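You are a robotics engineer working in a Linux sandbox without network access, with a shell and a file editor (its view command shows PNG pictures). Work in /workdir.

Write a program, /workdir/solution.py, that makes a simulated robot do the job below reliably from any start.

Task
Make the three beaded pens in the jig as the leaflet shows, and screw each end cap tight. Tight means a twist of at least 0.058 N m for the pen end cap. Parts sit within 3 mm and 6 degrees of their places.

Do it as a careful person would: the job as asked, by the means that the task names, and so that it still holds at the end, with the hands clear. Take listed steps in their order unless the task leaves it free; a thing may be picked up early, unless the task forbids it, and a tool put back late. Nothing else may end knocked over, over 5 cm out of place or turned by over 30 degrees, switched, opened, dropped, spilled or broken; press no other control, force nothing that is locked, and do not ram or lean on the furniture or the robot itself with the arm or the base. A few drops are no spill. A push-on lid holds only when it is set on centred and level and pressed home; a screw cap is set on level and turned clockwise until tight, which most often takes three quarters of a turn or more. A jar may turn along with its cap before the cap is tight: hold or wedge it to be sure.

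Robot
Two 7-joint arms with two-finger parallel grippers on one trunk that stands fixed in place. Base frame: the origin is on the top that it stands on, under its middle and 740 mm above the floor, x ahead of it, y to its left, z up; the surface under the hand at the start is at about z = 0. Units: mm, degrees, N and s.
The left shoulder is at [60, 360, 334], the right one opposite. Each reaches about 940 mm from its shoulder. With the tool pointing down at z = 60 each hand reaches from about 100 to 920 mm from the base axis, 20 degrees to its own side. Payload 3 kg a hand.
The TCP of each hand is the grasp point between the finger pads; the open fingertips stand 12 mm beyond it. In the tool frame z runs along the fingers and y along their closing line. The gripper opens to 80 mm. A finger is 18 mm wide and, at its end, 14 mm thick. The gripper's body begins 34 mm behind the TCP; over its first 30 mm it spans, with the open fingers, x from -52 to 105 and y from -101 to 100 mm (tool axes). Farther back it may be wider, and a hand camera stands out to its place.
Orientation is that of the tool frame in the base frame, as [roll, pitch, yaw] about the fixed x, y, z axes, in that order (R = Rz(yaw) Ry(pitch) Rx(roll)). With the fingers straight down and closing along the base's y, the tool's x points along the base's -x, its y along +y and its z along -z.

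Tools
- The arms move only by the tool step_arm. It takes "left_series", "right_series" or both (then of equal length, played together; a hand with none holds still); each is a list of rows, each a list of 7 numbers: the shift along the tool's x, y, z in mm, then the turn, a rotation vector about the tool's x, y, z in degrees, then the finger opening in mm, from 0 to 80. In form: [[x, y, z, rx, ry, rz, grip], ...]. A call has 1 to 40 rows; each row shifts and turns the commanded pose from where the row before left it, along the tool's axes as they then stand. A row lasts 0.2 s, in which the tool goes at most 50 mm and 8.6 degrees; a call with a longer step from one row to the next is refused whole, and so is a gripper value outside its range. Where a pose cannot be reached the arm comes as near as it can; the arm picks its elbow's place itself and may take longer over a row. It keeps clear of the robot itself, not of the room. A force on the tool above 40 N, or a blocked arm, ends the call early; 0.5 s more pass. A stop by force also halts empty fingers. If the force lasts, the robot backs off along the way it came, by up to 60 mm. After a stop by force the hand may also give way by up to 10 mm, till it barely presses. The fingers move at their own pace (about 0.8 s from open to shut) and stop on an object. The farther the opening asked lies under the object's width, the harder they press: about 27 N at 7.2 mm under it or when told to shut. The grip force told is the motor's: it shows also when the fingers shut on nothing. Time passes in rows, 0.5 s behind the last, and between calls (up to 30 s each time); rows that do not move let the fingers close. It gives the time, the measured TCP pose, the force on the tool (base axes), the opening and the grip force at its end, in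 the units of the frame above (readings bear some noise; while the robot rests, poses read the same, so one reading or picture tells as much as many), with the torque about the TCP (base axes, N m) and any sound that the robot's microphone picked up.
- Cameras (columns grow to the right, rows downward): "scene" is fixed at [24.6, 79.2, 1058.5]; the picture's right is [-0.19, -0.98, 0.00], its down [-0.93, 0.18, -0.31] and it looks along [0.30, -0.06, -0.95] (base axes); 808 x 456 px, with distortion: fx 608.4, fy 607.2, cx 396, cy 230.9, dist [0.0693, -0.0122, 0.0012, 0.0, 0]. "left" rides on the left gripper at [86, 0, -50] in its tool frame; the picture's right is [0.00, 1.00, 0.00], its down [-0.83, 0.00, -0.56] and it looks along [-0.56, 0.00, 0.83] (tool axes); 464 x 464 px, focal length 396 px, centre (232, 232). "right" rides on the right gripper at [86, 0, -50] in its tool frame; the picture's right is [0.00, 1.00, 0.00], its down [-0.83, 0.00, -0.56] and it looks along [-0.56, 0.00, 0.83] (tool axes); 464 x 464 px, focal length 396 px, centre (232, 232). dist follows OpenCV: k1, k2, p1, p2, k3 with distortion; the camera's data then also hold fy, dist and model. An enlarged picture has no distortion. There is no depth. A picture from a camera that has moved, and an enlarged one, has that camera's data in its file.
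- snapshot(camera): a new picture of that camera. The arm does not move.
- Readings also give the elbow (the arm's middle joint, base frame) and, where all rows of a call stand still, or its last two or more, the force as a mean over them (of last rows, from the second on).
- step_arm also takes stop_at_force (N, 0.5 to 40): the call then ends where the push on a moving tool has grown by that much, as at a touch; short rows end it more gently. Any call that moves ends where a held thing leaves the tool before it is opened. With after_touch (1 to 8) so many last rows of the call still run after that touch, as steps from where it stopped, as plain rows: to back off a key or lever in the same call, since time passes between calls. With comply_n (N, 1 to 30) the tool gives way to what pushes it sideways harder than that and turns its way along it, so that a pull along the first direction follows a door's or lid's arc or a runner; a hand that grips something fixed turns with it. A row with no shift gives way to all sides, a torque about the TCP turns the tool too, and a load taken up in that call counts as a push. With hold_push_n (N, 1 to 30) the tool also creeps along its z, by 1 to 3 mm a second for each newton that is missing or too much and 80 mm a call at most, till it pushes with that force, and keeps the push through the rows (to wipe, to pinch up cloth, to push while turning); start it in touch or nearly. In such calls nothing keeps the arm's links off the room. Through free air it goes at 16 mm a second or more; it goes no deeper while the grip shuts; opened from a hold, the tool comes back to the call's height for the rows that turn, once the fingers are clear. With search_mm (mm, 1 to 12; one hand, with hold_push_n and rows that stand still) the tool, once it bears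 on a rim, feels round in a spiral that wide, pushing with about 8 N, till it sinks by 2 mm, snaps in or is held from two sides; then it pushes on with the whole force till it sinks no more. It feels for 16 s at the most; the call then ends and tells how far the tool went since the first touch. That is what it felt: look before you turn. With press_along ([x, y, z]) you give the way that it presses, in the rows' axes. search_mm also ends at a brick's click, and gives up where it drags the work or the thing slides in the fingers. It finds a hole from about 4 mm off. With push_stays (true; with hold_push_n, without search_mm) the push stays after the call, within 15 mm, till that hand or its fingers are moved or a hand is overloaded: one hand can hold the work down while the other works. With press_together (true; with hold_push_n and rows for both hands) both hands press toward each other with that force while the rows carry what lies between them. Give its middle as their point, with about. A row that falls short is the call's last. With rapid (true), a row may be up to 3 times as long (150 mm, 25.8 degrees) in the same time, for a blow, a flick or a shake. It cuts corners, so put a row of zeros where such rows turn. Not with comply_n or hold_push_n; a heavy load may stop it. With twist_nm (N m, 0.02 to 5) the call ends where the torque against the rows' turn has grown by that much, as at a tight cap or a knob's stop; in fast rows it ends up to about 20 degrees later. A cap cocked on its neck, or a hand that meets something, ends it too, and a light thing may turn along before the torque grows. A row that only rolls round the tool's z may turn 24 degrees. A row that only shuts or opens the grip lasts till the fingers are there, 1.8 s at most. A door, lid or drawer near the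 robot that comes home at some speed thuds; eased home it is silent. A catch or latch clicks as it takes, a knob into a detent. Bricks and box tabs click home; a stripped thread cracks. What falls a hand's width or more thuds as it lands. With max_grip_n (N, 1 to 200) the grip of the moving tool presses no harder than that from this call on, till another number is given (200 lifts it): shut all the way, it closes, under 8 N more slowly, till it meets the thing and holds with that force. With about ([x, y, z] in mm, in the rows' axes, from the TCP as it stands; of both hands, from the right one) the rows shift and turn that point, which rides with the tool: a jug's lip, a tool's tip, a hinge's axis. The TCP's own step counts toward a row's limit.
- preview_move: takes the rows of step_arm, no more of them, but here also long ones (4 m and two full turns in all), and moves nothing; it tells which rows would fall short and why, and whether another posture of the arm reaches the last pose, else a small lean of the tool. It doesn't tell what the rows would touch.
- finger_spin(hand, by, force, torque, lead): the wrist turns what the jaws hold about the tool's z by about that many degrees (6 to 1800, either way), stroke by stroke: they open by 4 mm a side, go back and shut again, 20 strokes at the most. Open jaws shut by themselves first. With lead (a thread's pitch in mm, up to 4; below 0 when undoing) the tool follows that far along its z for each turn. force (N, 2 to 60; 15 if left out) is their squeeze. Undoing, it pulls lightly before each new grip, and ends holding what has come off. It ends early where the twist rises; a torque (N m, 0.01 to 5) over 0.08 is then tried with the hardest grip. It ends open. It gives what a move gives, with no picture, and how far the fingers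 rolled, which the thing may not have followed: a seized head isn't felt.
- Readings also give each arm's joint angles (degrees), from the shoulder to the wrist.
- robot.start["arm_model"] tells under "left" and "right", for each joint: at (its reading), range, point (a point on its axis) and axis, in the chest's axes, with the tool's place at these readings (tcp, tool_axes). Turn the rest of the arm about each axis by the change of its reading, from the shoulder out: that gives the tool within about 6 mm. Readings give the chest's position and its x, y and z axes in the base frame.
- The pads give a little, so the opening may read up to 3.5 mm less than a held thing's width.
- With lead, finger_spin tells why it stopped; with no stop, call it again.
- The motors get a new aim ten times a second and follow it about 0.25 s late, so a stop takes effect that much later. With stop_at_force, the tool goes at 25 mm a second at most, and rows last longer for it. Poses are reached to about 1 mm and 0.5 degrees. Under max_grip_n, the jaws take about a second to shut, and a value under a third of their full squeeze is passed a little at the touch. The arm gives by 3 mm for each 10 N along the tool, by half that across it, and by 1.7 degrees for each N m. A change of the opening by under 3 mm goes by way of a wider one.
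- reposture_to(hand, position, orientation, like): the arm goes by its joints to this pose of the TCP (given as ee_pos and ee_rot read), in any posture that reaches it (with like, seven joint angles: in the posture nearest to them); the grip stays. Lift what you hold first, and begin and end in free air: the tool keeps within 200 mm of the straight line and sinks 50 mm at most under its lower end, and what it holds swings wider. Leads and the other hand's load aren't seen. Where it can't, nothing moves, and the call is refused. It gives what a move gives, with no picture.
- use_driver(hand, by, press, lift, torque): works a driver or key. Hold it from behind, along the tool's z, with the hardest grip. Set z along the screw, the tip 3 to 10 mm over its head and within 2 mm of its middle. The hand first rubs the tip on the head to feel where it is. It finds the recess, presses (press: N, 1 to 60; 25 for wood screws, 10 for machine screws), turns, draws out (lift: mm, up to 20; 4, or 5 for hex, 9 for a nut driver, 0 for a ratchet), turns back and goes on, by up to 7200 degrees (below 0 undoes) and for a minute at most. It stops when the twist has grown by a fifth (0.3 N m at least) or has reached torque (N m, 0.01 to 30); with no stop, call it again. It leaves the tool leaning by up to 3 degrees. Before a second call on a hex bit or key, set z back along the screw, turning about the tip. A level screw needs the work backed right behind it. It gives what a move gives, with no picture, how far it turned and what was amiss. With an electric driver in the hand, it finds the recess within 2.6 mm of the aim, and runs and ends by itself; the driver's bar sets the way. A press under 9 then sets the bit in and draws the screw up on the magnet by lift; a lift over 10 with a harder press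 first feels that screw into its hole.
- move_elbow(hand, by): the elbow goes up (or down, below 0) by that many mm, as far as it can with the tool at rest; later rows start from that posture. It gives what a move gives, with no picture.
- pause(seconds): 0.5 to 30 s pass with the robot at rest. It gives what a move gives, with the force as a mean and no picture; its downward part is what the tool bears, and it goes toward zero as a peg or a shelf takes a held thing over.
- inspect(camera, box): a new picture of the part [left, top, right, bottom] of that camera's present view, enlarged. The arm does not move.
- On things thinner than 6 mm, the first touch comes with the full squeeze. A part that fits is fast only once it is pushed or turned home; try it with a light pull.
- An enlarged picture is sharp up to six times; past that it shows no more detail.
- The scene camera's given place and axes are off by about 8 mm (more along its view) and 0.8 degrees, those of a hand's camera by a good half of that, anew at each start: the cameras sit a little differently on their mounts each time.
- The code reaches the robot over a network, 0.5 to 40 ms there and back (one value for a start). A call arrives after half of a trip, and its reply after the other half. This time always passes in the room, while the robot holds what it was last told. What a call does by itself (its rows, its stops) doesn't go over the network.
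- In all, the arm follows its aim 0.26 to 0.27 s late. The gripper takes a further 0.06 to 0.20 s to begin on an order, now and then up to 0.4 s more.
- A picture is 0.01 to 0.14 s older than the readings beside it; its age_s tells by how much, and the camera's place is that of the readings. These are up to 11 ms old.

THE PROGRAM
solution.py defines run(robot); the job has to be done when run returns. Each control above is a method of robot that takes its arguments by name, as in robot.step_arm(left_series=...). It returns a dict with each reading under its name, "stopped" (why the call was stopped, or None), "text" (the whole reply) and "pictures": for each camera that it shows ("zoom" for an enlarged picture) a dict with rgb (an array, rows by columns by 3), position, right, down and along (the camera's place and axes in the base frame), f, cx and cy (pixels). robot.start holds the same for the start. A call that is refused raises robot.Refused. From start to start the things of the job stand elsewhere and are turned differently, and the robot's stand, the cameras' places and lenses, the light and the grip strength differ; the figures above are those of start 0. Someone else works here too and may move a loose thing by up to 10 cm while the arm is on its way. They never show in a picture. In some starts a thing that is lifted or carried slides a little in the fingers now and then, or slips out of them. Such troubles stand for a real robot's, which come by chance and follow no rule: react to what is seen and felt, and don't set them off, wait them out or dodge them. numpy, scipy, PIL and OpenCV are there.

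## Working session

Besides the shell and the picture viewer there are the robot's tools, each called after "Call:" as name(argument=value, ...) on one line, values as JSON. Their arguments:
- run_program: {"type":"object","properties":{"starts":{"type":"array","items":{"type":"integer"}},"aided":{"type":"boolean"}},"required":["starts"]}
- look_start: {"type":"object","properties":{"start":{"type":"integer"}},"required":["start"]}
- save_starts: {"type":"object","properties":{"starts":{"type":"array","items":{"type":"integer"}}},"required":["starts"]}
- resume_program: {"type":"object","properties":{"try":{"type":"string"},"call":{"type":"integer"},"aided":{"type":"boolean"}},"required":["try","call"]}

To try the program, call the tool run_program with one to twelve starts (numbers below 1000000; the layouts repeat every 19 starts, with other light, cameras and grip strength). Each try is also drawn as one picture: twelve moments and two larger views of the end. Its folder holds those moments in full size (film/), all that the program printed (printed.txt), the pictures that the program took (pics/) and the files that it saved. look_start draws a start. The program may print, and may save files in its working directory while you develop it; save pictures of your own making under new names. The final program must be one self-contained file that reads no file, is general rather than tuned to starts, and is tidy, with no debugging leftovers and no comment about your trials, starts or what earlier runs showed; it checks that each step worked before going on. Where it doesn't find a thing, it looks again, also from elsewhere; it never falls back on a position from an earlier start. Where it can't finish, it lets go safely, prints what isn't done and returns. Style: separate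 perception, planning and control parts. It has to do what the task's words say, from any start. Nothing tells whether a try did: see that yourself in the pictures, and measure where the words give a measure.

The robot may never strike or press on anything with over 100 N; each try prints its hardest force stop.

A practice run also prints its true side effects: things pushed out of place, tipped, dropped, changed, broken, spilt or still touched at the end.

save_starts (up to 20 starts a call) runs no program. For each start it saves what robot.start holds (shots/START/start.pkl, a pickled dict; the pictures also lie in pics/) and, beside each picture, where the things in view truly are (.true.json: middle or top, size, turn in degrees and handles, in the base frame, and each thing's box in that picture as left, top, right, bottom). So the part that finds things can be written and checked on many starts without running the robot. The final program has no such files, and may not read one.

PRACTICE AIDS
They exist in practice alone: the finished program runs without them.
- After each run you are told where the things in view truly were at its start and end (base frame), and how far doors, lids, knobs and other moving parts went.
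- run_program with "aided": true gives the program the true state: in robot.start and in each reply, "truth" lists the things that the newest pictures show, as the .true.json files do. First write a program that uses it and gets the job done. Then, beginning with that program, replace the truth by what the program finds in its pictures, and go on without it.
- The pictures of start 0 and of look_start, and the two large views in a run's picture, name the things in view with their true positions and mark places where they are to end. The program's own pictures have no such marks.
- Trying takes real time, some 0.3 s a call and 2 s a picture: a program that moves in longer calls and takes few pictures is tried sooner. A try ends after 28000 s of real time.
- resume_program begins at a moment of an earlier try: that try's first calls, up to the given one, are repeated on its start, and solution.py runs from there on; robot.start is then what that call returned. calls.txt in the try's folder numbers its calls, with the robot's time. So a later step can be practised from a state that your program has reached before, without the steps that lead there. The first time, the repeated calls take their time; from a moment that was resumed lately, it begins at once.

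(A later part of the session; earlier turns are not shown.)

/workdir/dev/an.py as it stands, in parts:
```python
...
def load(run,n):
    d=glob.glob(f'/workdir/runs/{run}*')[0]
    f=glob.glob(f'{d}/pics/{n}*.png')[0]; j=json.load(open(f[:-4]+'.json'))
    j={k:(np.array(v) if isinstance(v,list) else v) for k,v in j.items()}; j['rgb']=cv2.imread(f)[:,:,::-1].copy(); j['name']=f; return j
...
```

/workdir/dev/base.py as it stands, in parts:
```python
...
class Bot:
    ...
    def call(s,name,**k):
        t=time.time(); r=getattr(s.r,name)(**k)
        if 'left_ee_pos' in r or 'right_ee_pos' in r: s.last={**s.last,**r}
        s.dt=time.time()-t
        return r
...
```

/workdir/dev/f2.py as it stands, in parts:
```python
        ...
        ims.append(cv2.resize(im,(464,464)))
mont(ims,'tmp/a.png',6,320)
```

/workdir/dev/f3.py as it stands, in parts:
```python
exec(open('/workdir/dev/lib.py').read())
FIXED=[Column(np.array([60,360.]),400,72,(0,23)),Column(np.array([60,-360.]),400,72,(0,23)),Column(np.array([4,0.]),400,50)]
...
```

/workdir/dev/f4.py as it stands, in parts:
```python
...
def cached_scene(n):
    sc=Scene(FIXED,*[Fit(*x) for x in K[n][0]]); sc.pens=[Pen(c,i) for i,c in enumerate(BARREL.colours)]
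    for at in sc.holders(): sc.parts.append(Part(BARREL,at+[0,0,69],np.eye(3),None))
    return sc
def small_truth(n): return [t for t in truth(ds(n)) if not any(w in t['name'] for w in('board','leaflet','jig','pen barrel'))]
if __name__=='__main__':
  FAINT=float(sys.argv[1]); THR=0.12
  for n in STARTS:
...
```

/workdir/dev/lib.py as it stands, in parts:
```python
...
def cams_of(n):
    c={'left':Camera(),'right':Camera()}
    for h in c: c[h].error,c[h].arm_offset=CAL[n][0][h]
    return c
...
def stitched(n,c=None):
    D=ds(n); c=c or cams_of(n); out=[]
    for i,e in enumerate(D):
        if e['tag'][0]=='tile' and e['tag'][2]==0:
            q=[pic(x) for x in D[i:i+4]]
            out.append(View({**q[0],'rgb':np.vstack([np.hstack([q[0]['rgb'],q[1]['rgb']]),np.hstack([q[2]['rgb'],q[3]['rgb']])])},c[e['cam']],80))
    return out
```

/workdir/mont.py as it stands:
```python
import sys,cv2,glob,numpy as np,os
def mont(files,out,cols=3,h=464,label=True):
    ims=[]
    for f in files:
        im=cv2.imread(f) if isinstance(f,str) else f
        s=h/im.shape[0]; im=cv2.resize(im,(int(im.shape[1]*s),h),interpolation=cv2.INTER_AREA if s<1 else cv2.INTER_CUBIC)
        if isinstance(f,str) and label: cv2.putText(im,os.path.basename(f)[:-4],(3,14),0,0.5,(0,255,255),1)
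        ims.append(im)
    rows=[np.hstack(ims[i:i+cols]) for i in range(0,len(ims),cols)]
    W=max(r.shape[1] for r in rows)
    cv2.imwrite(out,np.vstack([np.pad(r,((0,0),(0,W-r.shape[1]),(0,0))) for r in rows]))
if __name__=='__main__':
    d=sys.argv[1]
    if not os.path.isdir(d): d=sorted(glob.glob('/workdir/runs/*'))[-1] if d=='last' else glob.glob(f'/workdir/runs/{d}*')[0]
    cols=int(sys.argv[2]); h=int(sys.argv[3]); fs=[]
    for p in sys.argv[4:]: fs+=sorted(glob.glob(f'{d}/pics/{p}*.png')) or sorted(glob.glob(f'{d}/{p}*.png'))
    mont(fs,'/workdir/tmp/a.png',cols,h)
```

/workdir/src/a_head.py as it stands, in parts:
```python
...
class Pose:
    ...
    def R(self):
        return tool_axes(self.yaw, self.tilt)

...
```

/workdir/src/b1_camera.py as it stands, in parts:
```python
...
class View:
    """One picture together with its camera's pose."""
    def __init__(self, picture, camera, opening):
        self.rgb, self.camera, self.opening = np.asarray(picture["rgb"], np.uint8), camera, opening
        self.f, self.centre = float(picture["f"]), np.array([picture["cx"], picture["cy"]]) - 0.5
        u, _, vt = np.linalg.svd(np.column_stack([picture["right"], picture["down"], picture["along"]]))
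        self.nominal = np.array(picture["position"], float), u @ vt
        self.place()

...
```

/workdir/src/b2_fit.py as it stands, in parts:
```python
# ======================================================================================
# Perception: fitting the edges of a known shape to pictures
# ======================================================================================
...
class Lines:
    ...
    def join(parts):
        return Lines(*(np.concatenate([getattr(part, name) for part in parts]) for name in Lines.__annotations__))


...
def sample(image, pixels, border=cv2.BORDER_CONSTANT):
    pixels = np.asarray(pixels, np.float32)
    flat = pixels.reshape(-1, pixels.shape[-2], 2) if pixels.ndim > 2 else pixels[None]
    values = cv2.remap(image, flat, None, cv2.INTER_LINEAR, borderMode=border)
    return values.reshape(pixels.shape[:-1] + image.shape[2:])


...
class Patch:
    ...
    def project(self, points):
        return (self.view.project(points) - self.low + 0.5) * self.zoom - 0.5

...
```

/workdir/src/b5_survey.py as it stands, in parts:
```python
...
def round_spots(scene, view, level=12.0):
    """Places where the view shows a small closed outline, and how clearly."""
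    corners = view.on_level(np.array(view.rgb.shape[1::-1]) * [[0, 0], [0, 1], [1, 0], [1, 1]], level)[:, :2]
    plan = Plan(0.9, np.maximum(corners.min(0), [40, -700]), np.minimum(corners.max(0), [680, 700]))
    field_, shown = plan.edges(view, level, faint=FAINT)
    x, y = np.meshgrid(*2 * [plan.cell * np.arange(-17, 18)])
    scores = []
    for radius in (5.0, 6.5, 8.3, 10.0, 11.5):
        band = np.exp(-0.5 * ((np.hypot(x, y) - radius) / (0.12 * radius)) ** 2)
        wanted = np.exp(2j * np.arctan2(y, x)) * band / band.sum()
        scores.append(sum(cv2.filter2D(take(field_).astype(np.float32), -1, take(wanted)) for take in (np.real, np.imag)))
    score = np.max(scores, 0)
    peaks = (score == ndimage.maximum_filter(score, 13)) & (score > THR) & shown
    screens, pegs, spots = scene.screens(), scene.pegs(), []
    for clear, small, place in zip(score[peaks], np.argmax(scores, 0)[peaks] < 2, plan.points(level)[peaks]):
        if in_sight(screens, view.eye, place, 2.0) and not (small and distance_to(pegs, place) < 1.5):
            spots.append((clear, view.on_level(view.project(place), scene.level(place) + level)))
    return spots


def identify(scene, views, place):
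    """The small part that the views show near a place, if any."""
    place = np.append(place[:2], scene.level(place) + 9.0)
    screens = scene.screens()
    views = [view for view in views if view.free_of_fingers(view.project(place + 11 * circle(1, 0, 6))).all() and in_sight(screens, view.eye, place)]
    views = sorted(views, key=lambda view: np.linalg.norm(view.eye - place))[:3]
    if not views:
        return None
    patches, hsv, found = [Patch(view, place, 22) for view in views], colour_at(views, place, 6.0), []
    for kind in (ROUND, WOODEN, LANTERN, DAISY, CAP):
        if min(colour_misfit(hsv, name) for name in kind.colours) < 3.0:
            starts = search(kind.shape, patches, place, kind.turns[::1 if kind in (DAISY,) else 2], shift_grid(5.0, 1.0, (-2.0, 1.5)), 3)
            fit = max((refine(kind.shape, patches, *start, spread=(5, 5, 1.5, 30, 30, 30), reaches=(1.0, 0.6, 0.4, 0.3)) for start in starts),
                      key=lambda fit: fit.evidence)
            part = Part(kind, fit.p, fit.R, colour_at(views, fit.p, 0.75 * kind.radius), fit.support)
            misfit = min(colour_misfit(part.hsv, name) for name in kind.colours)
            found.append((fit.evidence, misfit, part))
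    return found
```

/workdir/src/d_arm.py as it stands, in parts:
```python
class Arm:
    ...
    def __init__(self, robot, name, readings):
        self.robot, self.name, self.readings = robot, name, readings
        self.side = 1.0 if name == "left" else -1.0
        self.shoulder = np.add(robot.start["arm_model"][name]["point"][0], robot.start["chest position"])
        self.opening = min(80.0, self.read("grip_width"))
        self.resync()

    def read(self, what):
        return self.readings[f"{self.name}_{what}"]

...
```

```bash
cd /workdir && sed -i 's/faint=FAINT/faint=5.0/; s/(score > THR)/(score > 0.22)/; s/shift_grid(5.0, 1.0, (-2.0, 1.5))/shift_grid(9.0, 1.0, (0.0,))/' src/b5_survey.py && cat > dev/f5.py <<'E'
exec(open('/workdir/dev/f4.py').read().split("if __name__=='__main__':\n  FAINT")[0])
for n in map(int,sys.argv[1:]):
    sc=cached_scene(n); T=small_truth(n)
    V=stitched(n); S=[]
    for v in V: S+=round_spots(sc,v)
    S.sort(key=lambda x:-x[0]); C=[]
    for s,p in S:
        if all(np.linalg.norm((p-q)[:2])>10 for _,q in C): C.append((s,p))
    t0=time.time()
    for s,p in C[:26]:
        t=min(T,key=lambda t:np.linalg.norm(p[:2]-t['centre'][:2])); d=np.linalg.norm(p[:2]-t['centre'][:2])
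        F=identify(sc,V,p) or []
        nm=t['name'].replace('round ','').replace('pen end ','')[:3] if d<12 else f'?{p[:2].round()}'
        if len(F)==1 and F[0][2].kind is ROUND and F[0][2].support>0.6 and F[0][1]<1.2 and d<12: continue
        print(n,nm,'%.2f'%s,' | '.join(f"{q.kind.name[:3]} e{e:.0f} s{q.support:.2f} m{m:.1f}"+(f" d{np.linalg.norm(q.p-t['centre']):.1f}" if d<12 else '') for e,m,q in sorted(F,key=lambda x:-x[0])))
    print(n,'%.1fs'%(time.time()-t0))
E
python3 dev/f5.py 0 9 > tmp/o.txt & python3 dev/f5.py 10 14 > tmp/o2.txt; wait; cat tmp/o.txt tmp/o2.txt
```

```text
0 woo 0.81 woo e54 s0.76 m0.4 d1.0 | end e17 s0.58 m0.0 d3.9 | dai e-8 s0.30 m0.0 d6.8
0 gol 0.75 lan e34 s0.57 m0.2 d1.1 | rou e4 s0.40 m0.9 d1.4 | woo e3 s0.37 m1.4 d3.2
0 pin 0.73 rou e20 s0.61 m0.6 d0.5 | end e7 s0.42 m0.7 d3.7 | dai e-9 s0.28 m3.5 d3.8
0 ?[395. 349.] 0.71 rou e31 s0.74 m0.3 | lan e-9 s0.29 m1.5
0 pur 0.70 rou e28 s0.70 m0.9 d1.2 | end e5 s0.41 m2.9 d1.9
0 red 0.67 rou e32 s0.75 m0.4 d0.6 | woo e9 s0.42 m2.1 d1.1
0 ora 0.65 rou e29 s0.72 m0.1 d0.8 | woo e9 s0.42 m2.4 d1.2 | lan e-12 s0.27 m0.2 d2.5
0 cap 0.60 end e17 s0.58 m0.0 d0.8 | woo e-2 s0.33 m0.1 d5.1 | dai e-14 s0.24 m2.0 d3.7
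0 ?[275. 237.] 0.58 rou e26 s0.68 m0.2 | end e13 s0.50 m1.6
0 cap 0.54 end e24 s0.61 m0.0 d1.0 | rou e0 s0.35 m3.3 d0.7 | woo e-9 s0.28 m0.1 d3.2 | dai e-16 s0.23 m1.3 d3.2
0 cap 0.48 end e22 s0.61 m0.0 d0.5 | rou e5 s0.43 m2.3 d1.5 | woo e-3 s0.32 m0.6 d5.9 | dai e-11 s0.27 m4.0 d4.6
0 dai 0.43 dai e44 s0.64 m0.1 d1.0 | end e11 s0.47 m0.2 d6.4
0 ?[312. -34.] 0.39 end e-3 s0.32 m0.7 | dai e-6 s0.31 m3.0
0 ?[307. -57.] 0.38 end e-2 s0.33 m0.7 | rou e-4 s0.27 m0.1
0 dai 0.38 dai e44 s0.64 m0.2 d0.7 | end e12 s0.48 m0.2 d6.3
0 ?[312. -44.] 0.34 end e-4 s0.31 m0.6 | rou e-5 s0.27 m0.1
0 ?[309. -80.] 0.30 end e-14 s0.20 m0.2 | dai e-20 s0.21 m0.2
0 ?[312.  -5.] 0.28 rou e-1 s0.34 m2.1
0 ?[312.  13.] 0.28 rou e2 s0.38 m2.0
0 ?[284. 247.] 0.27 end e11 s0.47 m1.6 | dai e-12 s0.27 m6.8
0 ?[241. 385.] 0.27 woo e-7 s0.27 m1.0 | rou e-10 s0.22 m1.8 | end e-10 s0.24 m0.4 | lan e-24 s0.18 m1.6
0 ?[364. -70.] 0.27 end e-10 s0.22 m0.2 | dai e-14 s0.25 m0.2
0 ?[370. -80.] 0.27 end e-10 s0.22 m0.2 | dai e-19 s0.20 m0.2
0 ?[424. 145.] 0.27 rou e-7 s0.23 m0.2 | end e-8 s0.25 m0.0 | woo e-12 s0.25 m10.3 | lan e-23 s0.19 m0.2
0 84.0s
9 pin 0.76 rou e31 s0.73 m0.6 d0.5 | end e3 s0.38 m0.0 d3.7 | dai e-13 s0.26 m2.8 d1.6
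9 woo 0.74 woo e42 s0.68 m0.4 d1.1 | end e7 s0.43 m1.6 d2.5 | rou e5 s0.43 m1.6 d2.9 | lan e-4 s0.33 m1.5 d2.8
9 ?[395. 299.] 0.71 rou e33 s0.77 m0.0 | lan e-6 s0.31 m1.3
9 ora 0.71 rou e30 s0.73 m0.1 d0.5 | lan e-15 s0.25 m0.0 d1.3
9 blu 0.70 rou e19 s0.59 m0.5 d1.5 | end e3 s0.38 m1.9 d1.6
9 gre 0.69 rou e27 s0.69 m0.4 d0.7 | end e3 s0.39 m2.8 d1.3
9 pur 0.68 rou e16 s0.54 m0.4 d1.4 | end e7 s0.42 m1.9 d4.4
9 red 0.65 rou e32 s0.75 m0.4 d0.2 | woo e9 s0.42 m2.5 d1.8
9 gol 0.57 lan e26 s0.53 m0.1 d2.0 | rou e1 s0.36 m0.3 d4.4 | woo e-2 s0.33 m1.8 d0.9
9 cap 0.55 end e24 s0.62 m0.0 d1.9 | rou e7 s0.45 m3.1 d1.5 | woo e-14 s0.24 m1.2 d2.1 | dai e-18 s0.22 m1.8 d4.4 | lan e-26 s0.15 m1.2 d5.9
9 dai 0.51 dai e13 s0.44 m0.0 d1.9 | end e-3 s0.31 m0.0 d5.4 | rou e-5 s0.28 m3.8 d4.4 | lan e-6 s0.31 m4.7 d3.9
9 cap 0.50 end e9 s0.45 m0.0 d0.7 | woo e-15 s0.22 m1.1 d7.1 | dai e-17 s0.23 m1.0 d5.7 | lan e-23 s0.18 m3.1 d4.0
9 cap 0.49 end e21 s0.58 m0.0 d1.6 | woo e-18 s0.19 m1.1 d6.1 | dai e-18 s0.21 m2.1 d4.1
9 ?[ 194. -240.] 0.41 end e21 s0.58 m0.0 | rou e-1 s0.33 m3.6 | woo e-16 s0.19 m0.9 | lan e-22 s0.19 m1.1
9 woo 0.39 woo e40 s0.66 m0.4 d1.1 | rou e6 s0.43 m1.8 d2.8 | lan e-3 s0.33 m1.7 d1.7
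9 ?[194.  53.] 0.38 dai e-2 s0.33 m0.5 | woo e-2 s0.33 m1.7 | end e-5 s0.29 m0.0
9 ?[177.  63.] 0.37 woo e-1 s0.34 m2.1 | end e-8 s0.26 m0.0 | dai e-9 s0.28 m0.0
9 cap 0.35 end e22 s0.59 m0.0 d1.5 | rou e5 s0.44 m2.9 d1.3 | woo e-10 s0.27 m0.7 d2.7 | lan e-26 s0.16 m1.0 d5.0
9 ?[165.  73.] 0.28 dai e-7 s0.30 m0.0 | end e-8 s0.27 m0.0
9 ?[166.  62.] 0.27 dai e-7 s0.30 m0.0 | end e-11 s0.24 m0.0
9 ?[294. -80.] 0.26 woo e-3 s0.32 m3.7 | rou e-6 s0.26 m4.7 | end e-6 s0.27 m0.0 | lan e-23 s0.18 m4.9
9 ?[231.  24.] 0.26 rou e6 s0.45 m1.8 | dai e1 s0.36 m2.0 | end e-0 s0.35 m1.2
9 ?[320.  -6.] 0.25 woo e-3 s0.32 m3.6 | end e-10 s0.22 m0.0 | dai e-12 s0.27 m0.0 | lan e-22 s0.18 m4.5
9 ?[240. 336.] 0.25 end e-8 s0.26 m0.0 | rou e-11 s0.21 m0.1 | woo e-11 s0.25 m1.4 | lan e-28 s0.16 m0.7
9 ?[384.  94.] 0.25 rou e-7 s0.25 m2.5 | end e-11 s0.23 m2.4 | woo e-12 s0.25 m1.8 | lan e-28 s0.17 m1.6
9 ?[245.  17.] 0.25 rou e6 s0.45 m2.0 | end e4 s0.40 m2.2
9 130.2s
10 woo 0.81 woo e51 s0.75 m0.4 d0.4 | rou e2 s0.39 m2.4 d2.9 | end e-1 s0.34 m2.2 d3.3 | lan e-3 s0.33 m1.8 d0.9
10 ora 0.75 rou e27 s0.69 m0.1 d1.1 | lan e-17 s0.24 m0.5 d2.4
10 pin 0.74 rou e24 s0.66 m0.4 d0.9 | end e8 s0.43 m0.0 d2.1 | dai e-14 s0.25 m1.8 d2.1
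10 ?[345. 199.] 0.72 rou e30 s0.73 m0.5 | lan e-12 s0.27 m1.5
10 pur 0.67 rou e28 s0.71 m0.3 d0.8 | end e4 s0.39 m2.3 d2.3
10 cap 0.66 end e21 s0.58 m0.0 d2.9 | woo e1 s0.36 m0.1 d2.6 | dai e-12 s0.27 m3.1 d3.9 | lan e-17 s0.24 m1.3 d5.1
10 cap 0.65 end e29 s0.67 m0.0 d0.4 | woo e-6 s0.31 m0.5 d2.5 | dai e-17 s0.21 m0.0 d4.8
10 gre 0.58 rou e23 s0.71 m0.2 d0.9 | end e5 s0.40 m2.4 d2.9
10 ?[226.  86.] 0.55 woo e25 s0.55 m0.6 | rou e21 s0.62 m0.0 | end e18 s0.56 m0.7
10 gol 0.47 lan e38 s0.61 m0.2 d0.8 | rou e6 s0.45 m0.5 d3.9 | woo e1 s0.36 m1.9 d2.2
10 cap 0.46 end e23 s0.60 m0.0 d0.6 | woo e-9 s0.28 m0.2 d2.4 | dai e-13 s0.26 m3.3 d4.6
10 ?[157.  73.] 0.41 rou e5 s0.42 m0.5 | lan e2 s0.36 m0.2 | end e-0 s0.35 m5.6 | woo e-1 s0.34 m1.9 | dai e-5 s0.31 m7.4
10 dai 0.39 dai e36 s0.61 m0.1 d0.5 | end e7 s0.42 m0.0 d3.0
10 dai 0.38 dai e18 s0.48 m0.0 d1.6 | end e-4 s0.31 m0.1 d1.7
10 ?[204. -79.] 0.36 end e-6 s0.28 m0.0 | woo e-7 s0.27 m2.1 | dai e-8 s0.29 m0.5
10 ?[219. -92.] 0.36 woo e1 s0.36 m1.4 | end e-6 s0.28 m0.0 | dai e-12 s0.27 m1.8
10 ?[ 290. -233.] 0.32 rou e-5 s0.28 m5.1 | end e-11 s0.23 m0.1 | woo e-16 s0.17 m0.3 | dai e-18 s0.22 m0.0 | lan e-33 s0.12 m1.4
10 ?[237.  92.] 0.31 end e8 s0.43 m1.6 | dai e-9 s0.29 m6.3
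10 ora 0.28 rou e27 s0.69 m0.1 d1.1 | end e5 s0.41 m4.8 d3.4 | woo e4 s0.38 m3.2 d1.7 | lan e-18 s0.23 m0.6 d2.2
10 ?[196. -57.] 0.27 end e-8 s0.26 m0.1 | dai e-12 s0.25 m0.0
10 ?[394.   3.] 0.27 rou e-9 s0.22 m2.8 | woo e-14 s0.20 m0.2 | end e-20 s0.14 m1.1 | lan e-25 s0.17 m1.7
10 ?[ 376. -271.] 0.25 dai e-4 s0.32 m1.4 | rou e-11 s0.20 m3.1 | end e-17 s0.16 m0.0 | woo e-19 s0.16 m0.1 | lan e-33 s0.11 m2.0
10 ?[ 262. -128.] 0.24 rou e-6 s0.26 m2.3
10 ?[ 235. -102.] 0.24 dai e-10 s0.28 m3.2 | end e-13 s0.22 m3.5
10 121.6s
14 woo 0.84 woo e59 s0.80 m0.1 d3.3 | end e21 s0.60 m1.2 d1.5 | lan e2 s0.37 m1.9 d7.0 | dai e-8 s0.29 m1.8 d2.1
14 pur 0.76 rou e26 s0.68 m0.4 d1.1 | end e8 s0.44 m1.8 d2.8
14 gol 0.76 lan e43 s0.63 m0.7 d1.0 | rou e2 s0.38 m0.8 d2.9 | woo e-1 s0.34 m1.0 d2.7
14 yel 0.72 rou e31 s0.75 m0.3 d1.2 | lan e-16 s0.24 m1.0 d2.3
14 ora 0.72 rou e30 s0.73 m0.4 d1.3 | woo e4 s0.39 m1.8 d1.3 | lan e-14 s0.26 m0.6 d0.8
14 pin 0.71 rou e22 s0.62 m0.4 d1.2 | end e5 s0.41 m0.0 d2.7 | dai e-22 s0.17 m2.0 d3.2
14 cap 0.55 end e24 s0.61 m0.0 d1.7 | woo e-15 s0.23 m0.0 d3.1 | dai e-17 s0.22 m1.4 d3.8
14 bla 0.54 rou e31 s0.74 m0.0 d1.1 | woo e20 s0.51 m0.3 d4.9 | end e15 s0.52 m1.6 d2.9
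14 red 0.53 rou e28 s0.77 m0.0 d1.0 | woo e3 s0.37 m2.6 d1.9
14 cap 0.49 end e19 s0.55 m0.0 d1.4 | woo e-14 s0.19 m0.4 d7.2 | dai e-20 s0.20 m2.9 d2.7 | lan e-27 s0.17 m1.4 d3.6
14 cap 0.42 end e19 s0.56 m0.0 d1.3 | woo e-14 s0.24 m0.6 d1.4 | dai e-19 s0.22 m2.0 d3.5
14 dai 0.39 dai e20 s0.50 m0.0 d2.1 | woo e2 s0.37 m1.9 d2.7 | end e2 s0.37 m0.0 d1.5
14 ?[253. -62.] 0.38 woo e7 s0.42 m0.4 | dai e-2 s0.33 m2.0 | end e-8 s0.26 m0.0
14 ?[233. -63.] 0.36 woo e3 s0.38 m0.4 | dai e2 s0.36 m1.3 | end e-4 s0.31 m0.0
14 dai 0.34 dai e30 s0.57 m0.0 d1.7 | woo e6 s0.41 m1.9 d1.9 | end e4 s0.39 m0.0 d0.8
14 ?[232. 228.] 0.30 rou e-1 s0.34 m0.3 | end e-2 s0.33 m3.2 | woo e-2 s0.33 m7.1 | lan e-9 s0.29 m11.0
14 ?[218. -62.] 0.29 end e-4 s0.30 m0.0 | dai e-18 s0.22 m0.0
14 pur 0.29 end e6 s0.41 m2.5 d1.1 | woo e-3 s0.33 m7.6 d1.7 | dai e-7 s0.30 m3.2 d2.6 | lan e-14 s0.25 m10.7 d3.3
14 ?[ 369. -284.] 0.26 woo e-4 s0.29 m0.4 | rou e-5 s0.26 m2.6 | lan e-11 s0.25 m1.6
14 ?[389. -42.] 0.25 woo e-8 s0.27 m0.9 | end e-10 s0.24 m0.0 | dai e-15 s0.23 m0.0
14 ?[388. -99.] 0.25 woo e-13 s0.23 m0.7 | end e-18 s0.16 m0.0 | dai e-19 s0.20 m0.0
14 ?[389. -28.] 0.25 end e-9 s0.24 m0.0 | woo e-13 s0.22 m1.2 | dai e-20 s0.20 m0.0
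14 ?[ 396. -105.] 0.25 end e-12 s0.22 m0.0 | woo e-13 s0.24 m0.6 | dai e-17 s0.21 m0.0
14 ?[ 423. -376.] 0.24 dai e8 s0.42 m3.6 | end e-1 s0.34 m1.9 | rou e-3 s0.30 m2.0 | woo e-5 s0.29 m0.3 | lan e-19 s0.21 m2.4
14 103.7s
```

```bash
cd /workdir && OMP_NUM_THREADS=1 OPENBLAS_NUM_THREADS=1 python3 -m cProfile -s tottime dev/f5.py 14 | tail -n +25 | head -32; python3 dev/f5.py 14 | tail -1; env | grep -i thread
```

```text
14 32.4s
         8153367 function calls (8131375 primitive calls) in 40.620 seconds

   Ordered by: internal time

   ncalls  tottime  percall  cumtime  percall filename:lineno(function)
       76    4.530    0.060   25.009    0.329 <string>:378(search)
   234995    4.323    0.000    4.323    0.000 {method 'reduce' of 'numpy.ufunc' objects}
      100    2.768    0.028    2.768    0.028 {filter2D}
    62854    2.439    0.000    2.482    0.000 <string>:116(project)
    19690    2.193    0.000   16.834    0.001 <string>:232(edges)
    45539    1.675    0.000    4.907    0.000 numeric.py:1556(cross)
    11640    1.660    0.000    7.515    0.001 <string>:247(outline_of)
    19690    1.425    0.000   22.805    0.001 <string>:306(edges_of)
   137404    1.317    0.000    3.196    0.000 _linalg.py:2623(norm)
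   289436    1.220    0.000    1.786    0.000 numeric.py:1420(normalize_axis_tuple)
     3210    1.163    0.000    2.280    0.001 <string>:316(nearest_edges)
    19960    1.003    0.000    1.431    0.000 <string>:128(free_of_fingers)
     8050    0.962    0.000    1.595    0.000 <string>:479(hides)
    83400    0.933    0.000    2.974    0.000 <string>:19(unit)
   144667    0.823    0.000    3.019    0.000 numeric.py:1482(moveaxis)
    39808    0.537    0.000    1.785    0.000 <string>:303(project)
    11640    0.462    0.000    0.462    0.000 {convexHull}
       40    0.422    0.011    0.422    0.011 {imread}
   137760    0.374    0.000    0.374    0.000 {method 'astype' of 'numpy.ndarray' objects}
     6717    0.360    0.000    0.360    0.000 {remap}
    34269    0.346    0.000    0.466    0.000 _shape_base_impl.py:628(column_stack)
    26089    0.337    0.000    0.450    0.000 _methods.py:98(_clip)
      228    0.308    0.001    7.084    0.031 <string>:344(refine)
     3230    0.292    0.000    0.292    0.000 {built-in method scipy.ndimage._nd_image.min_or_max_filter1d}
     8051    0.282    0.000    0.282    0.000 <string>:476(petal_radius)
      390    0.281    0.001    0.281    0.001 {GaussianBlur}
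14 24.1s
```

```bash
cd /workdir && python3 - <<'E'
exec(open('/workdir/dev/lib.py').read())
ims=[]
for n in (0,):
  c=cams_of(n)
  for k,e in enumerate(x for x in ds(n) if x['tag'][0]=='hand'):
    v=View(pic(e),c['left'],80); p,R=e['tag'][1:]
    ex=R[:,0] if k==0 else R[:,1]
    X,Z=np.meshgrid(np.arange(-130,130,1/3),np.arange(-200,30,1/3))
    im=sample(v.rgb,v.project(p+X[...,None]*ex+Z[...,None]*R[:,2]))[:,:,::-1].copy()
    for t in range(-120,130,20): cv2.putText(im,str(t),((t+130)*3-10,680),0,0.4,(0,255,255)); cv2.line(im,((t+130)*3,0),((t+130)*3,665),(0,255,255) if t==0 else (90,90,90))
    for t in range(-200,30,20): cv2.putText(im,str(t),(0,(t+200)*3+4),0,0.4,(0,255,255))
    print(k,'eye in tool',(v.eye-p)@R); ims.append(im)
mont(ims,'tmp/a.png',2,690)
import pickle
s=pickle.load(open('shots/0/start.pkl','rb')); print(s['arm_model']['left']); print([k for k in s])
for n in (0,3,7,11): 
    s=pickle.load(open(f'shots/{n}/start.pkl','rb')); q=s['pictures']['left']; R=Rotation.from_euler('xyz',s['left_ee_rot'],degrees=True).as_matrix()
    print(s['chest position'],s['chest axes'],((np.array(q['position'])-s['left_ee_pos'])@R).round(2),list((np.array(q['along'])@R).round(4)),q['f'])
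E
```

```text
0 eye in tool [ -7.1  448.21 -50.39]
1 eye in tool [448.36   5.05 -52.55]
{'at': [12.34, -14.01, 8.19, 131.34, 2.23, 62.55, 19.26], 'range': [[-164.0, 164.0], [-99.0, 99.0], [-164.0, 164.0], [6.0, 174.0], [-164.0, 164.0], [-33.0, 179.0], [-209.0, 119.0]], 'point': [[60.0, 360.0, 0.0], [60.0, 360.0, 0.0], [-14.7, 376.3, 306.6], [60.2, 347.9, 326.4], [416.7, 220.0, 222.5], [416.7, 220.0, 222.5], [499.7, 190.9, 115.5]], 'axis': [[0.0, 0.0, -1.0], [0.2136, 0.9769, 0.0], [0.2365, -0.0517, -0.9703], [0.3465, 0.9374, 0.0345], [-0.8377, 0.2927, 0.461], [0.3299, 0.944, 0.0], [0.0, 0.0, 1.0]], 'slides': [False, False, False, False, False, False, False], 'tcp': [499.7, 190.9, 15.5], 'tool_axes': [[-1.0, 0.0, 0.0], [0.0, 1.0, 0.0], [0.0, 0.0, -1.0]]}
['stopped', 'text', 'time', 'left_ee_pos', 'left_ee_rot', 'left_force', 'left_moment', 'left_grip_width', 'left_gripper_force', 'left_joint angles', 'left_elbow', 'right_ee_pos', 'right_ee_rot', 'right_force', 'right_moment', 'right_grip_width', 'right_gripper_force', 'right_joint angles', 'right_elbow', 'chest position', 'chest axes', 'pictures', 'arm_model']
[-0.2, 0.0, 334.0] [[1.0, 0.0, 0.0], [0.0, 1.0, 0.0], [0.0, 0.0, 1.0]] [ 85.9  -0.4 -50.6] [np.float64(-0.5623), np.float64(0.0013), np.float64(0.8269)] 395.6
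[0.0, -0.0, 334.0] [[1.0, 0.0, 0.0], [0.0, 1.0, 0.0], [0.0, 0.0, 1.0]] [ 85.2   0.3 -50.8] [np.float64(-0.5615), np.float64(0.001), np.float64(0.8275)] 395.6
[-0.0, -0.2, 333.9] [[1.0, 0.0, 0.0], [0.0, 1.0, 0.0], [0.0, 0.0, 1.0]] [ 86.    1.  -50.6] [np.float64(-0.5619), np.float64(0.0006), np.float64(0.8272)] 395.6
[0.2, 0.1, 334.1] [[1.0, 0.0, 0.0], [0.0, 1.0, 0.0], [0.0, 0.0, 1.0]] [ 85.6  -0.  -50.6] [np.float64(-0.5627), np.float64(-0.0003), np.float64(0.8266)] 395.6
```

View /workdir/tmp/a.png

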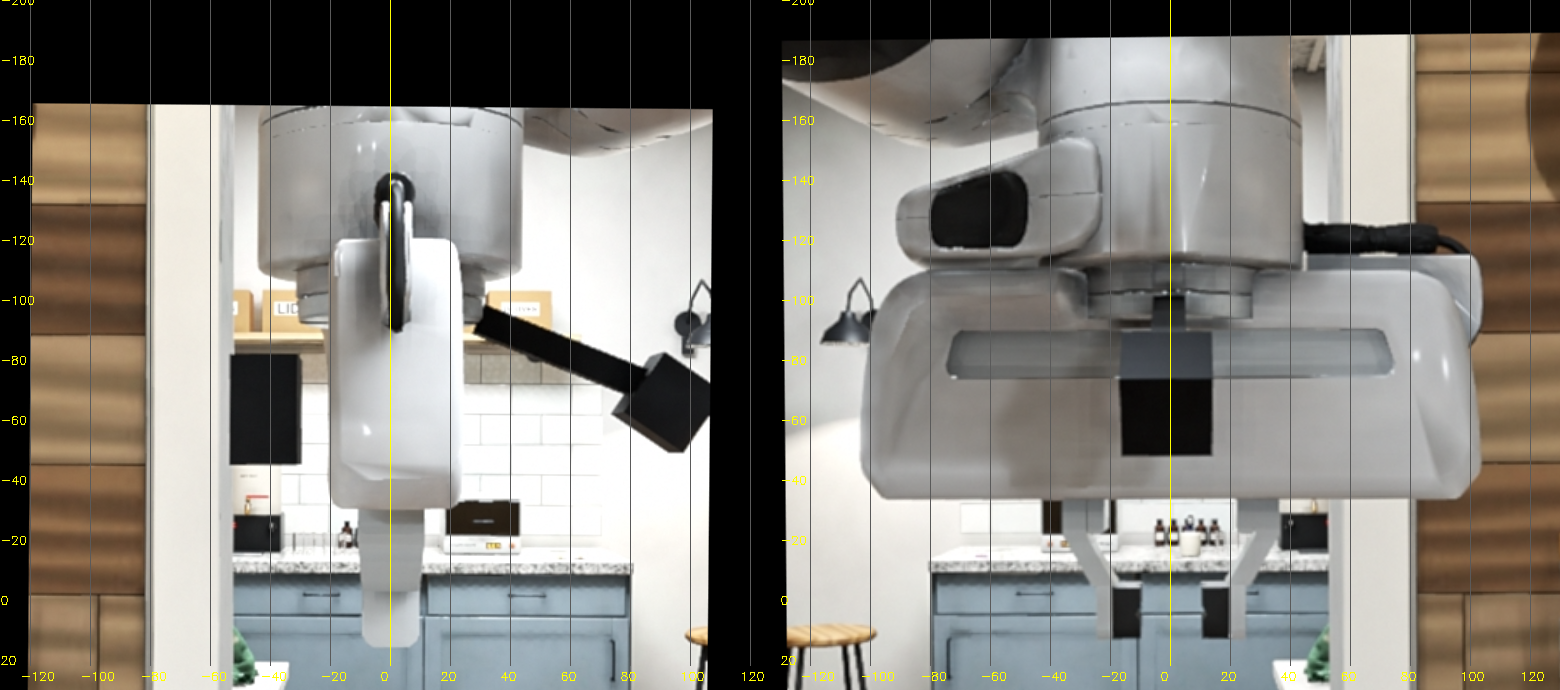

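```bash
cd /workdir && ls runs/007_start0; head -c 600 runs/007_start0/calls.txt; cat runs/007_start0/pics/022_right.json; python3 - <<'E'
import pickle,numpy as np
from scipy.spatial.transform import Rotation
np.set_printoptions(suppress=True,precision=2)
for n in range(10):
    s=pickle.load(open(f'shots/{n}/start.pkl','rb')); o=''
    for h in ('left','right'):
        q=s['pictures'][h]; R=Rotation.from_euler('xyz',s[h+'_ee_rot'],degrees=True).as_matrix()
        m=s['arm_model'][h]
        o+=f"{(np.array(q['position'])-s[h+'_ee_pos'])@R} {np.degrees(np.array(q['along'])@R-[-0.5623,0,0.8269])} tcp-ee {np.add(m['tcp'],[0,0,334])-s[h+'_ee_pos']} | "
    print(n,o)
E
```

```text
calls.txt
film
film.png
log.pkl
pics
printed.txt
solution.py
1 0.8 s step_arm
2 2.8 s step_arm
3 3.5 s step_arm
4 5.3 s step_arm
5 7.8 s step_arm
6 8.7 s step_arm
7 9.6 s step_arm
8 10.6 s step_arm
9 11.5 s step_arm
10 12.5 s step_arm
11 13.4 s step_arm
12 14.4 s step_arm
13 15.3 s step_arm
14 16.2 s step_arm
15 17.2 s step_arm
16 18.1 s step_arm
17 19.1 s step_arm
18 20.4 s step_arm
19 20.4 s snapshot
20 21.6 s step_arm
21 21.6 s snapshot
22 23.4 s step_arm
23 23.4 s snapshot
24 25.2 s step_arm
25 25.2 s snapshot
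26 27.0 s step_arm
27 27.0 s snapshot
28 28.7 s step_arm
29 28.8 s snapshot
30 30.5 s step_arm
31 30.6 s snapshot
32 31.9 s step_arm
33 31.9 {"position": [277.6, -22.1, 337.0], "right": [-0.001, 1.0, 0.0006], "down": [0.8268, 0.0005, 0.5624], "along": [0.5624, 0.001, -0.8268], "f": 395.6, "cx": 232.0, "cy": 232.0, "age_s": 0.028}0 [ 85.9  -0.4 -50.6] [0.   0.07 0.  ] tcp-ee [-0.2  0.1  0. ] | [ 86.3  -0.  -49.9] [-0.01  0.07 -0.01] tcp-ee [ 0.   0.  -0.1] | 
1 [ 85.5   0.5 -50.7] [0.   0.05 0.  ] tcp-ee [0.  0.1 0.1] | [ 86.   -0.1 -50.5] [0.01 0.06 0.01] tcp-ee [0.  0.  0.4] | 
2 [ 85.5   0.8 -50.8] [ 0.02 -0.06  0.02] tcp-ee [ 0.  -0.1  0.2] | [ 86.1  -0.1 -49.8] [ 0.03 -0.06  0.02] tcp-ee [0. 0. 0.] | 
3 [ 85.2   0.3 -50.8] [0.05 0.06 0.03] tcp-ee [ 0.1 -0.1  0.2] | [ 85.9  -0.1 -49.7] [0.06 0.05 0.04] tcp-ee [ 0.2  0.  -0.1] | 
4 [ 85.7   0.8 -50.7] [-0.02  0.01 -0.02] tcp-ee [0. 0. 0.] | [ 86.3  -0.  -49.8] [-0.01 -0.   -0.01] tcp-ee [-0.1  0.   0. ] | 
5 [ 85.9  -1.1 -50.8] [ 0.   -0.02  0.01] tcp-ee [ 0.1 -0.2  0.2] | [ 86.3  -0.  -50. ] [ 0.01 -0.01  0.  ] tcp-ee [ 0.  -0.1 -0.1] | 
6 [ 86.3   0.7 -50.6] [0.   0.02 0.  ] tcp-ee [ 0.2 -0.1  0. ] | [ 86.1  -0.1 -49.9] [0.01 0.02 0.01] tcp-ee [ 0.  -0.1 -0.1] | 
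7 [ 86.    1.  -50.6] [0.02 0.03 0.02] tcp-ee [-0.1  0.  -0.1] | [ 86.4   0.2 -50.1] [0.01 0.02 0.01] tcp-ee [-0.1 -0.1  0.1] | 
8 [ 86.9  -0.9 -50.6] [ 0.04 -0.03  0.03] tcp-ee [ 0.  -0.1  0.1] | [ 86.5  -0.1 -50. ] [ 0.04 -0.03  0.02] tcp-ee [-0.3  0.   0.3] | 
9 [ 85.6  -0.5 -50.6] [0.03 0.01 0.02] tcp-ee [-0.1  0.1  0. ] | [ 86.1  -0.  -49.8] [0.03 0.01 0.02] tcp-ee [0.  0.  0.1] | 
```

```bash
cd /workdir && grep -n "log" dev/base.py | head; python3 - <<'E'
import pickle,numpy as np,glob
from scipy.spatial.transform import Rotation
np.set_printoptions(suppress=True,precision=2)
for r in ('007_start0','006_start0','003_start3'):
    try: L=pickle.load(open(f'runs/{r}/log.pkl','rb'))
    except Exception as e: print(e); continue
    e=L[0]; print(type(e),[type(x) for x in e] if not isinstance(e,dict) else list(e))
E
```

```text
55:        super().__init__(robot); s.cmd={h:s.pose(h) for h in('left','right')}; s.log=[]
69:            p,R=s.pose(h); s.log.append((h,p,R,s.last[h+'_joint angles'],s.last[h+'_grip_width'],{k:v for k,v in q.items() if k!='rgb'})); pickle.dump(s.log,open('log.pkl','wb'))
<class 'tuple'> [<class 'str'>, <class 'numpy.ndarray'>, <class 'numpy.ndarray'>, <class 'list'>, <class 'float'>, <class 'dict'>]
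[Errno 2] No such file or directory: 'runs/006_start0/log.pkl'
[Errno 2] No such file or directory: 'runs/003_start3/log.pkl'
```

```bash
cd /workdir && python3 - <<'E'
import pickle,numpy as np,glob
from scipy.spatial.transform import Rotation
np.set_printoptions(suppress=True,precision=2,linewidth=200)
L=pickle.load(open('runs/007_start0/log.pkl','rb'))
C=np.array([[0,1,0],[-0.8269,0,-0.5623],[-0.5623,0,0.8269]]).T
for h,p,R,j,w,q in L:
    A=np.column_stack([q['right'],q['down'],q['along']])
    print(h,p.round(),'yaw %.0f'%(np.degrees(np.arctan2(R[1,1],R[0,1]))-90),'base',np.array(q['position'])-p-R@[86,0,-50],'rot',Rotation.from_matrix(A@(R@C).T).as_rotvec(degrees=True))
E
```

```text
right [364. -22. 287.] yaw 0 base [-0.3 -0.1  0.2] rot [ 0.03 -0.01  0.06]
right [408. -23. 221.] yaw 0 base [ 0.   0.2 -0.1] rot [0.08 0.03 0.08]
right [421. -62. 221.] yaw 35 base [-0.16 -0.03  0.05] rot [0.09 0.03 0.09]
right [456. -87. 221.] yaw 70 base [ 0.01 -0.39  0.1 ] rot [ 0.01 -0.02  0.02]
right [ 355. -109.  229.] yaw 35 base [-0.12 -0.24 -0.07] rot [0.08 0.04 0.06]
right [327. -20. 230.] yaw -0 base [-0.19 -0.09 -0.04] rot [0.1  0.01 0.13]
right [404.  22. 246.] yaw -30 base [0.06 0.09 0.15] rot [0.11 0.02 0.03]
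right [457.  -8. 312.] yaw -30 base [0.14 0.06 0.22] rot [0.09 0.01 0.05]
right [456. -24. 312.] yaw 10 base [0.17 0.06 0.19] rot [ 0.01 -0.02  0.03]
right [464. -39. 312.] yaw 50 base [ 0.17 -0.32 -0.2 ] rot [ 0.09 -0.    0.01]
left [364. -21. 289.] yaw 0 base [ 0.   -0.71  0.7 ] rot [-0.   -0.01  0.05]
left [408. -21. 224.] yaw 0 base [ 0.21 -0.6   0.45] rot [ 0.05 -0.06  0.06]
left [422.  20. 222.] yaw -35 base [ 0.06 -0.19  0.6 ] rot [ 0.07 -0.04  0.02]
left [455.  46. 222.] yaw -70 base [ 0.04 -0.48  0.45] rot [0.1  0.04 0.08]
left [354.  69. 229.] yaw -35 base [ 0.25 -0.31  0.66] rot [0.02 0.01 0.07]
left [325. -19. 229.] yaw 0 base [-0.29 -0.73  0.96] rot [0.03 0.02 0.08]
left [403. -64. 247.] yaw 30 base [ 0.35 -0.38  0.45] rot [0.06 0.03 0.06]
left [459. -33. 312.] yaw 30 base [ 0.39 -0.51  0.91] rot [0.06 0.04 0.09]
left [456. -15. 313.] yaw -10 base [ 0.4  -0.46  0.6 ] rot [0.05 0.   0.05]
left [464.  -2. 313.] yaw -50 base [ 0.35 -0.29  0.39] rot [ 0.   -0.01  0.06]
```

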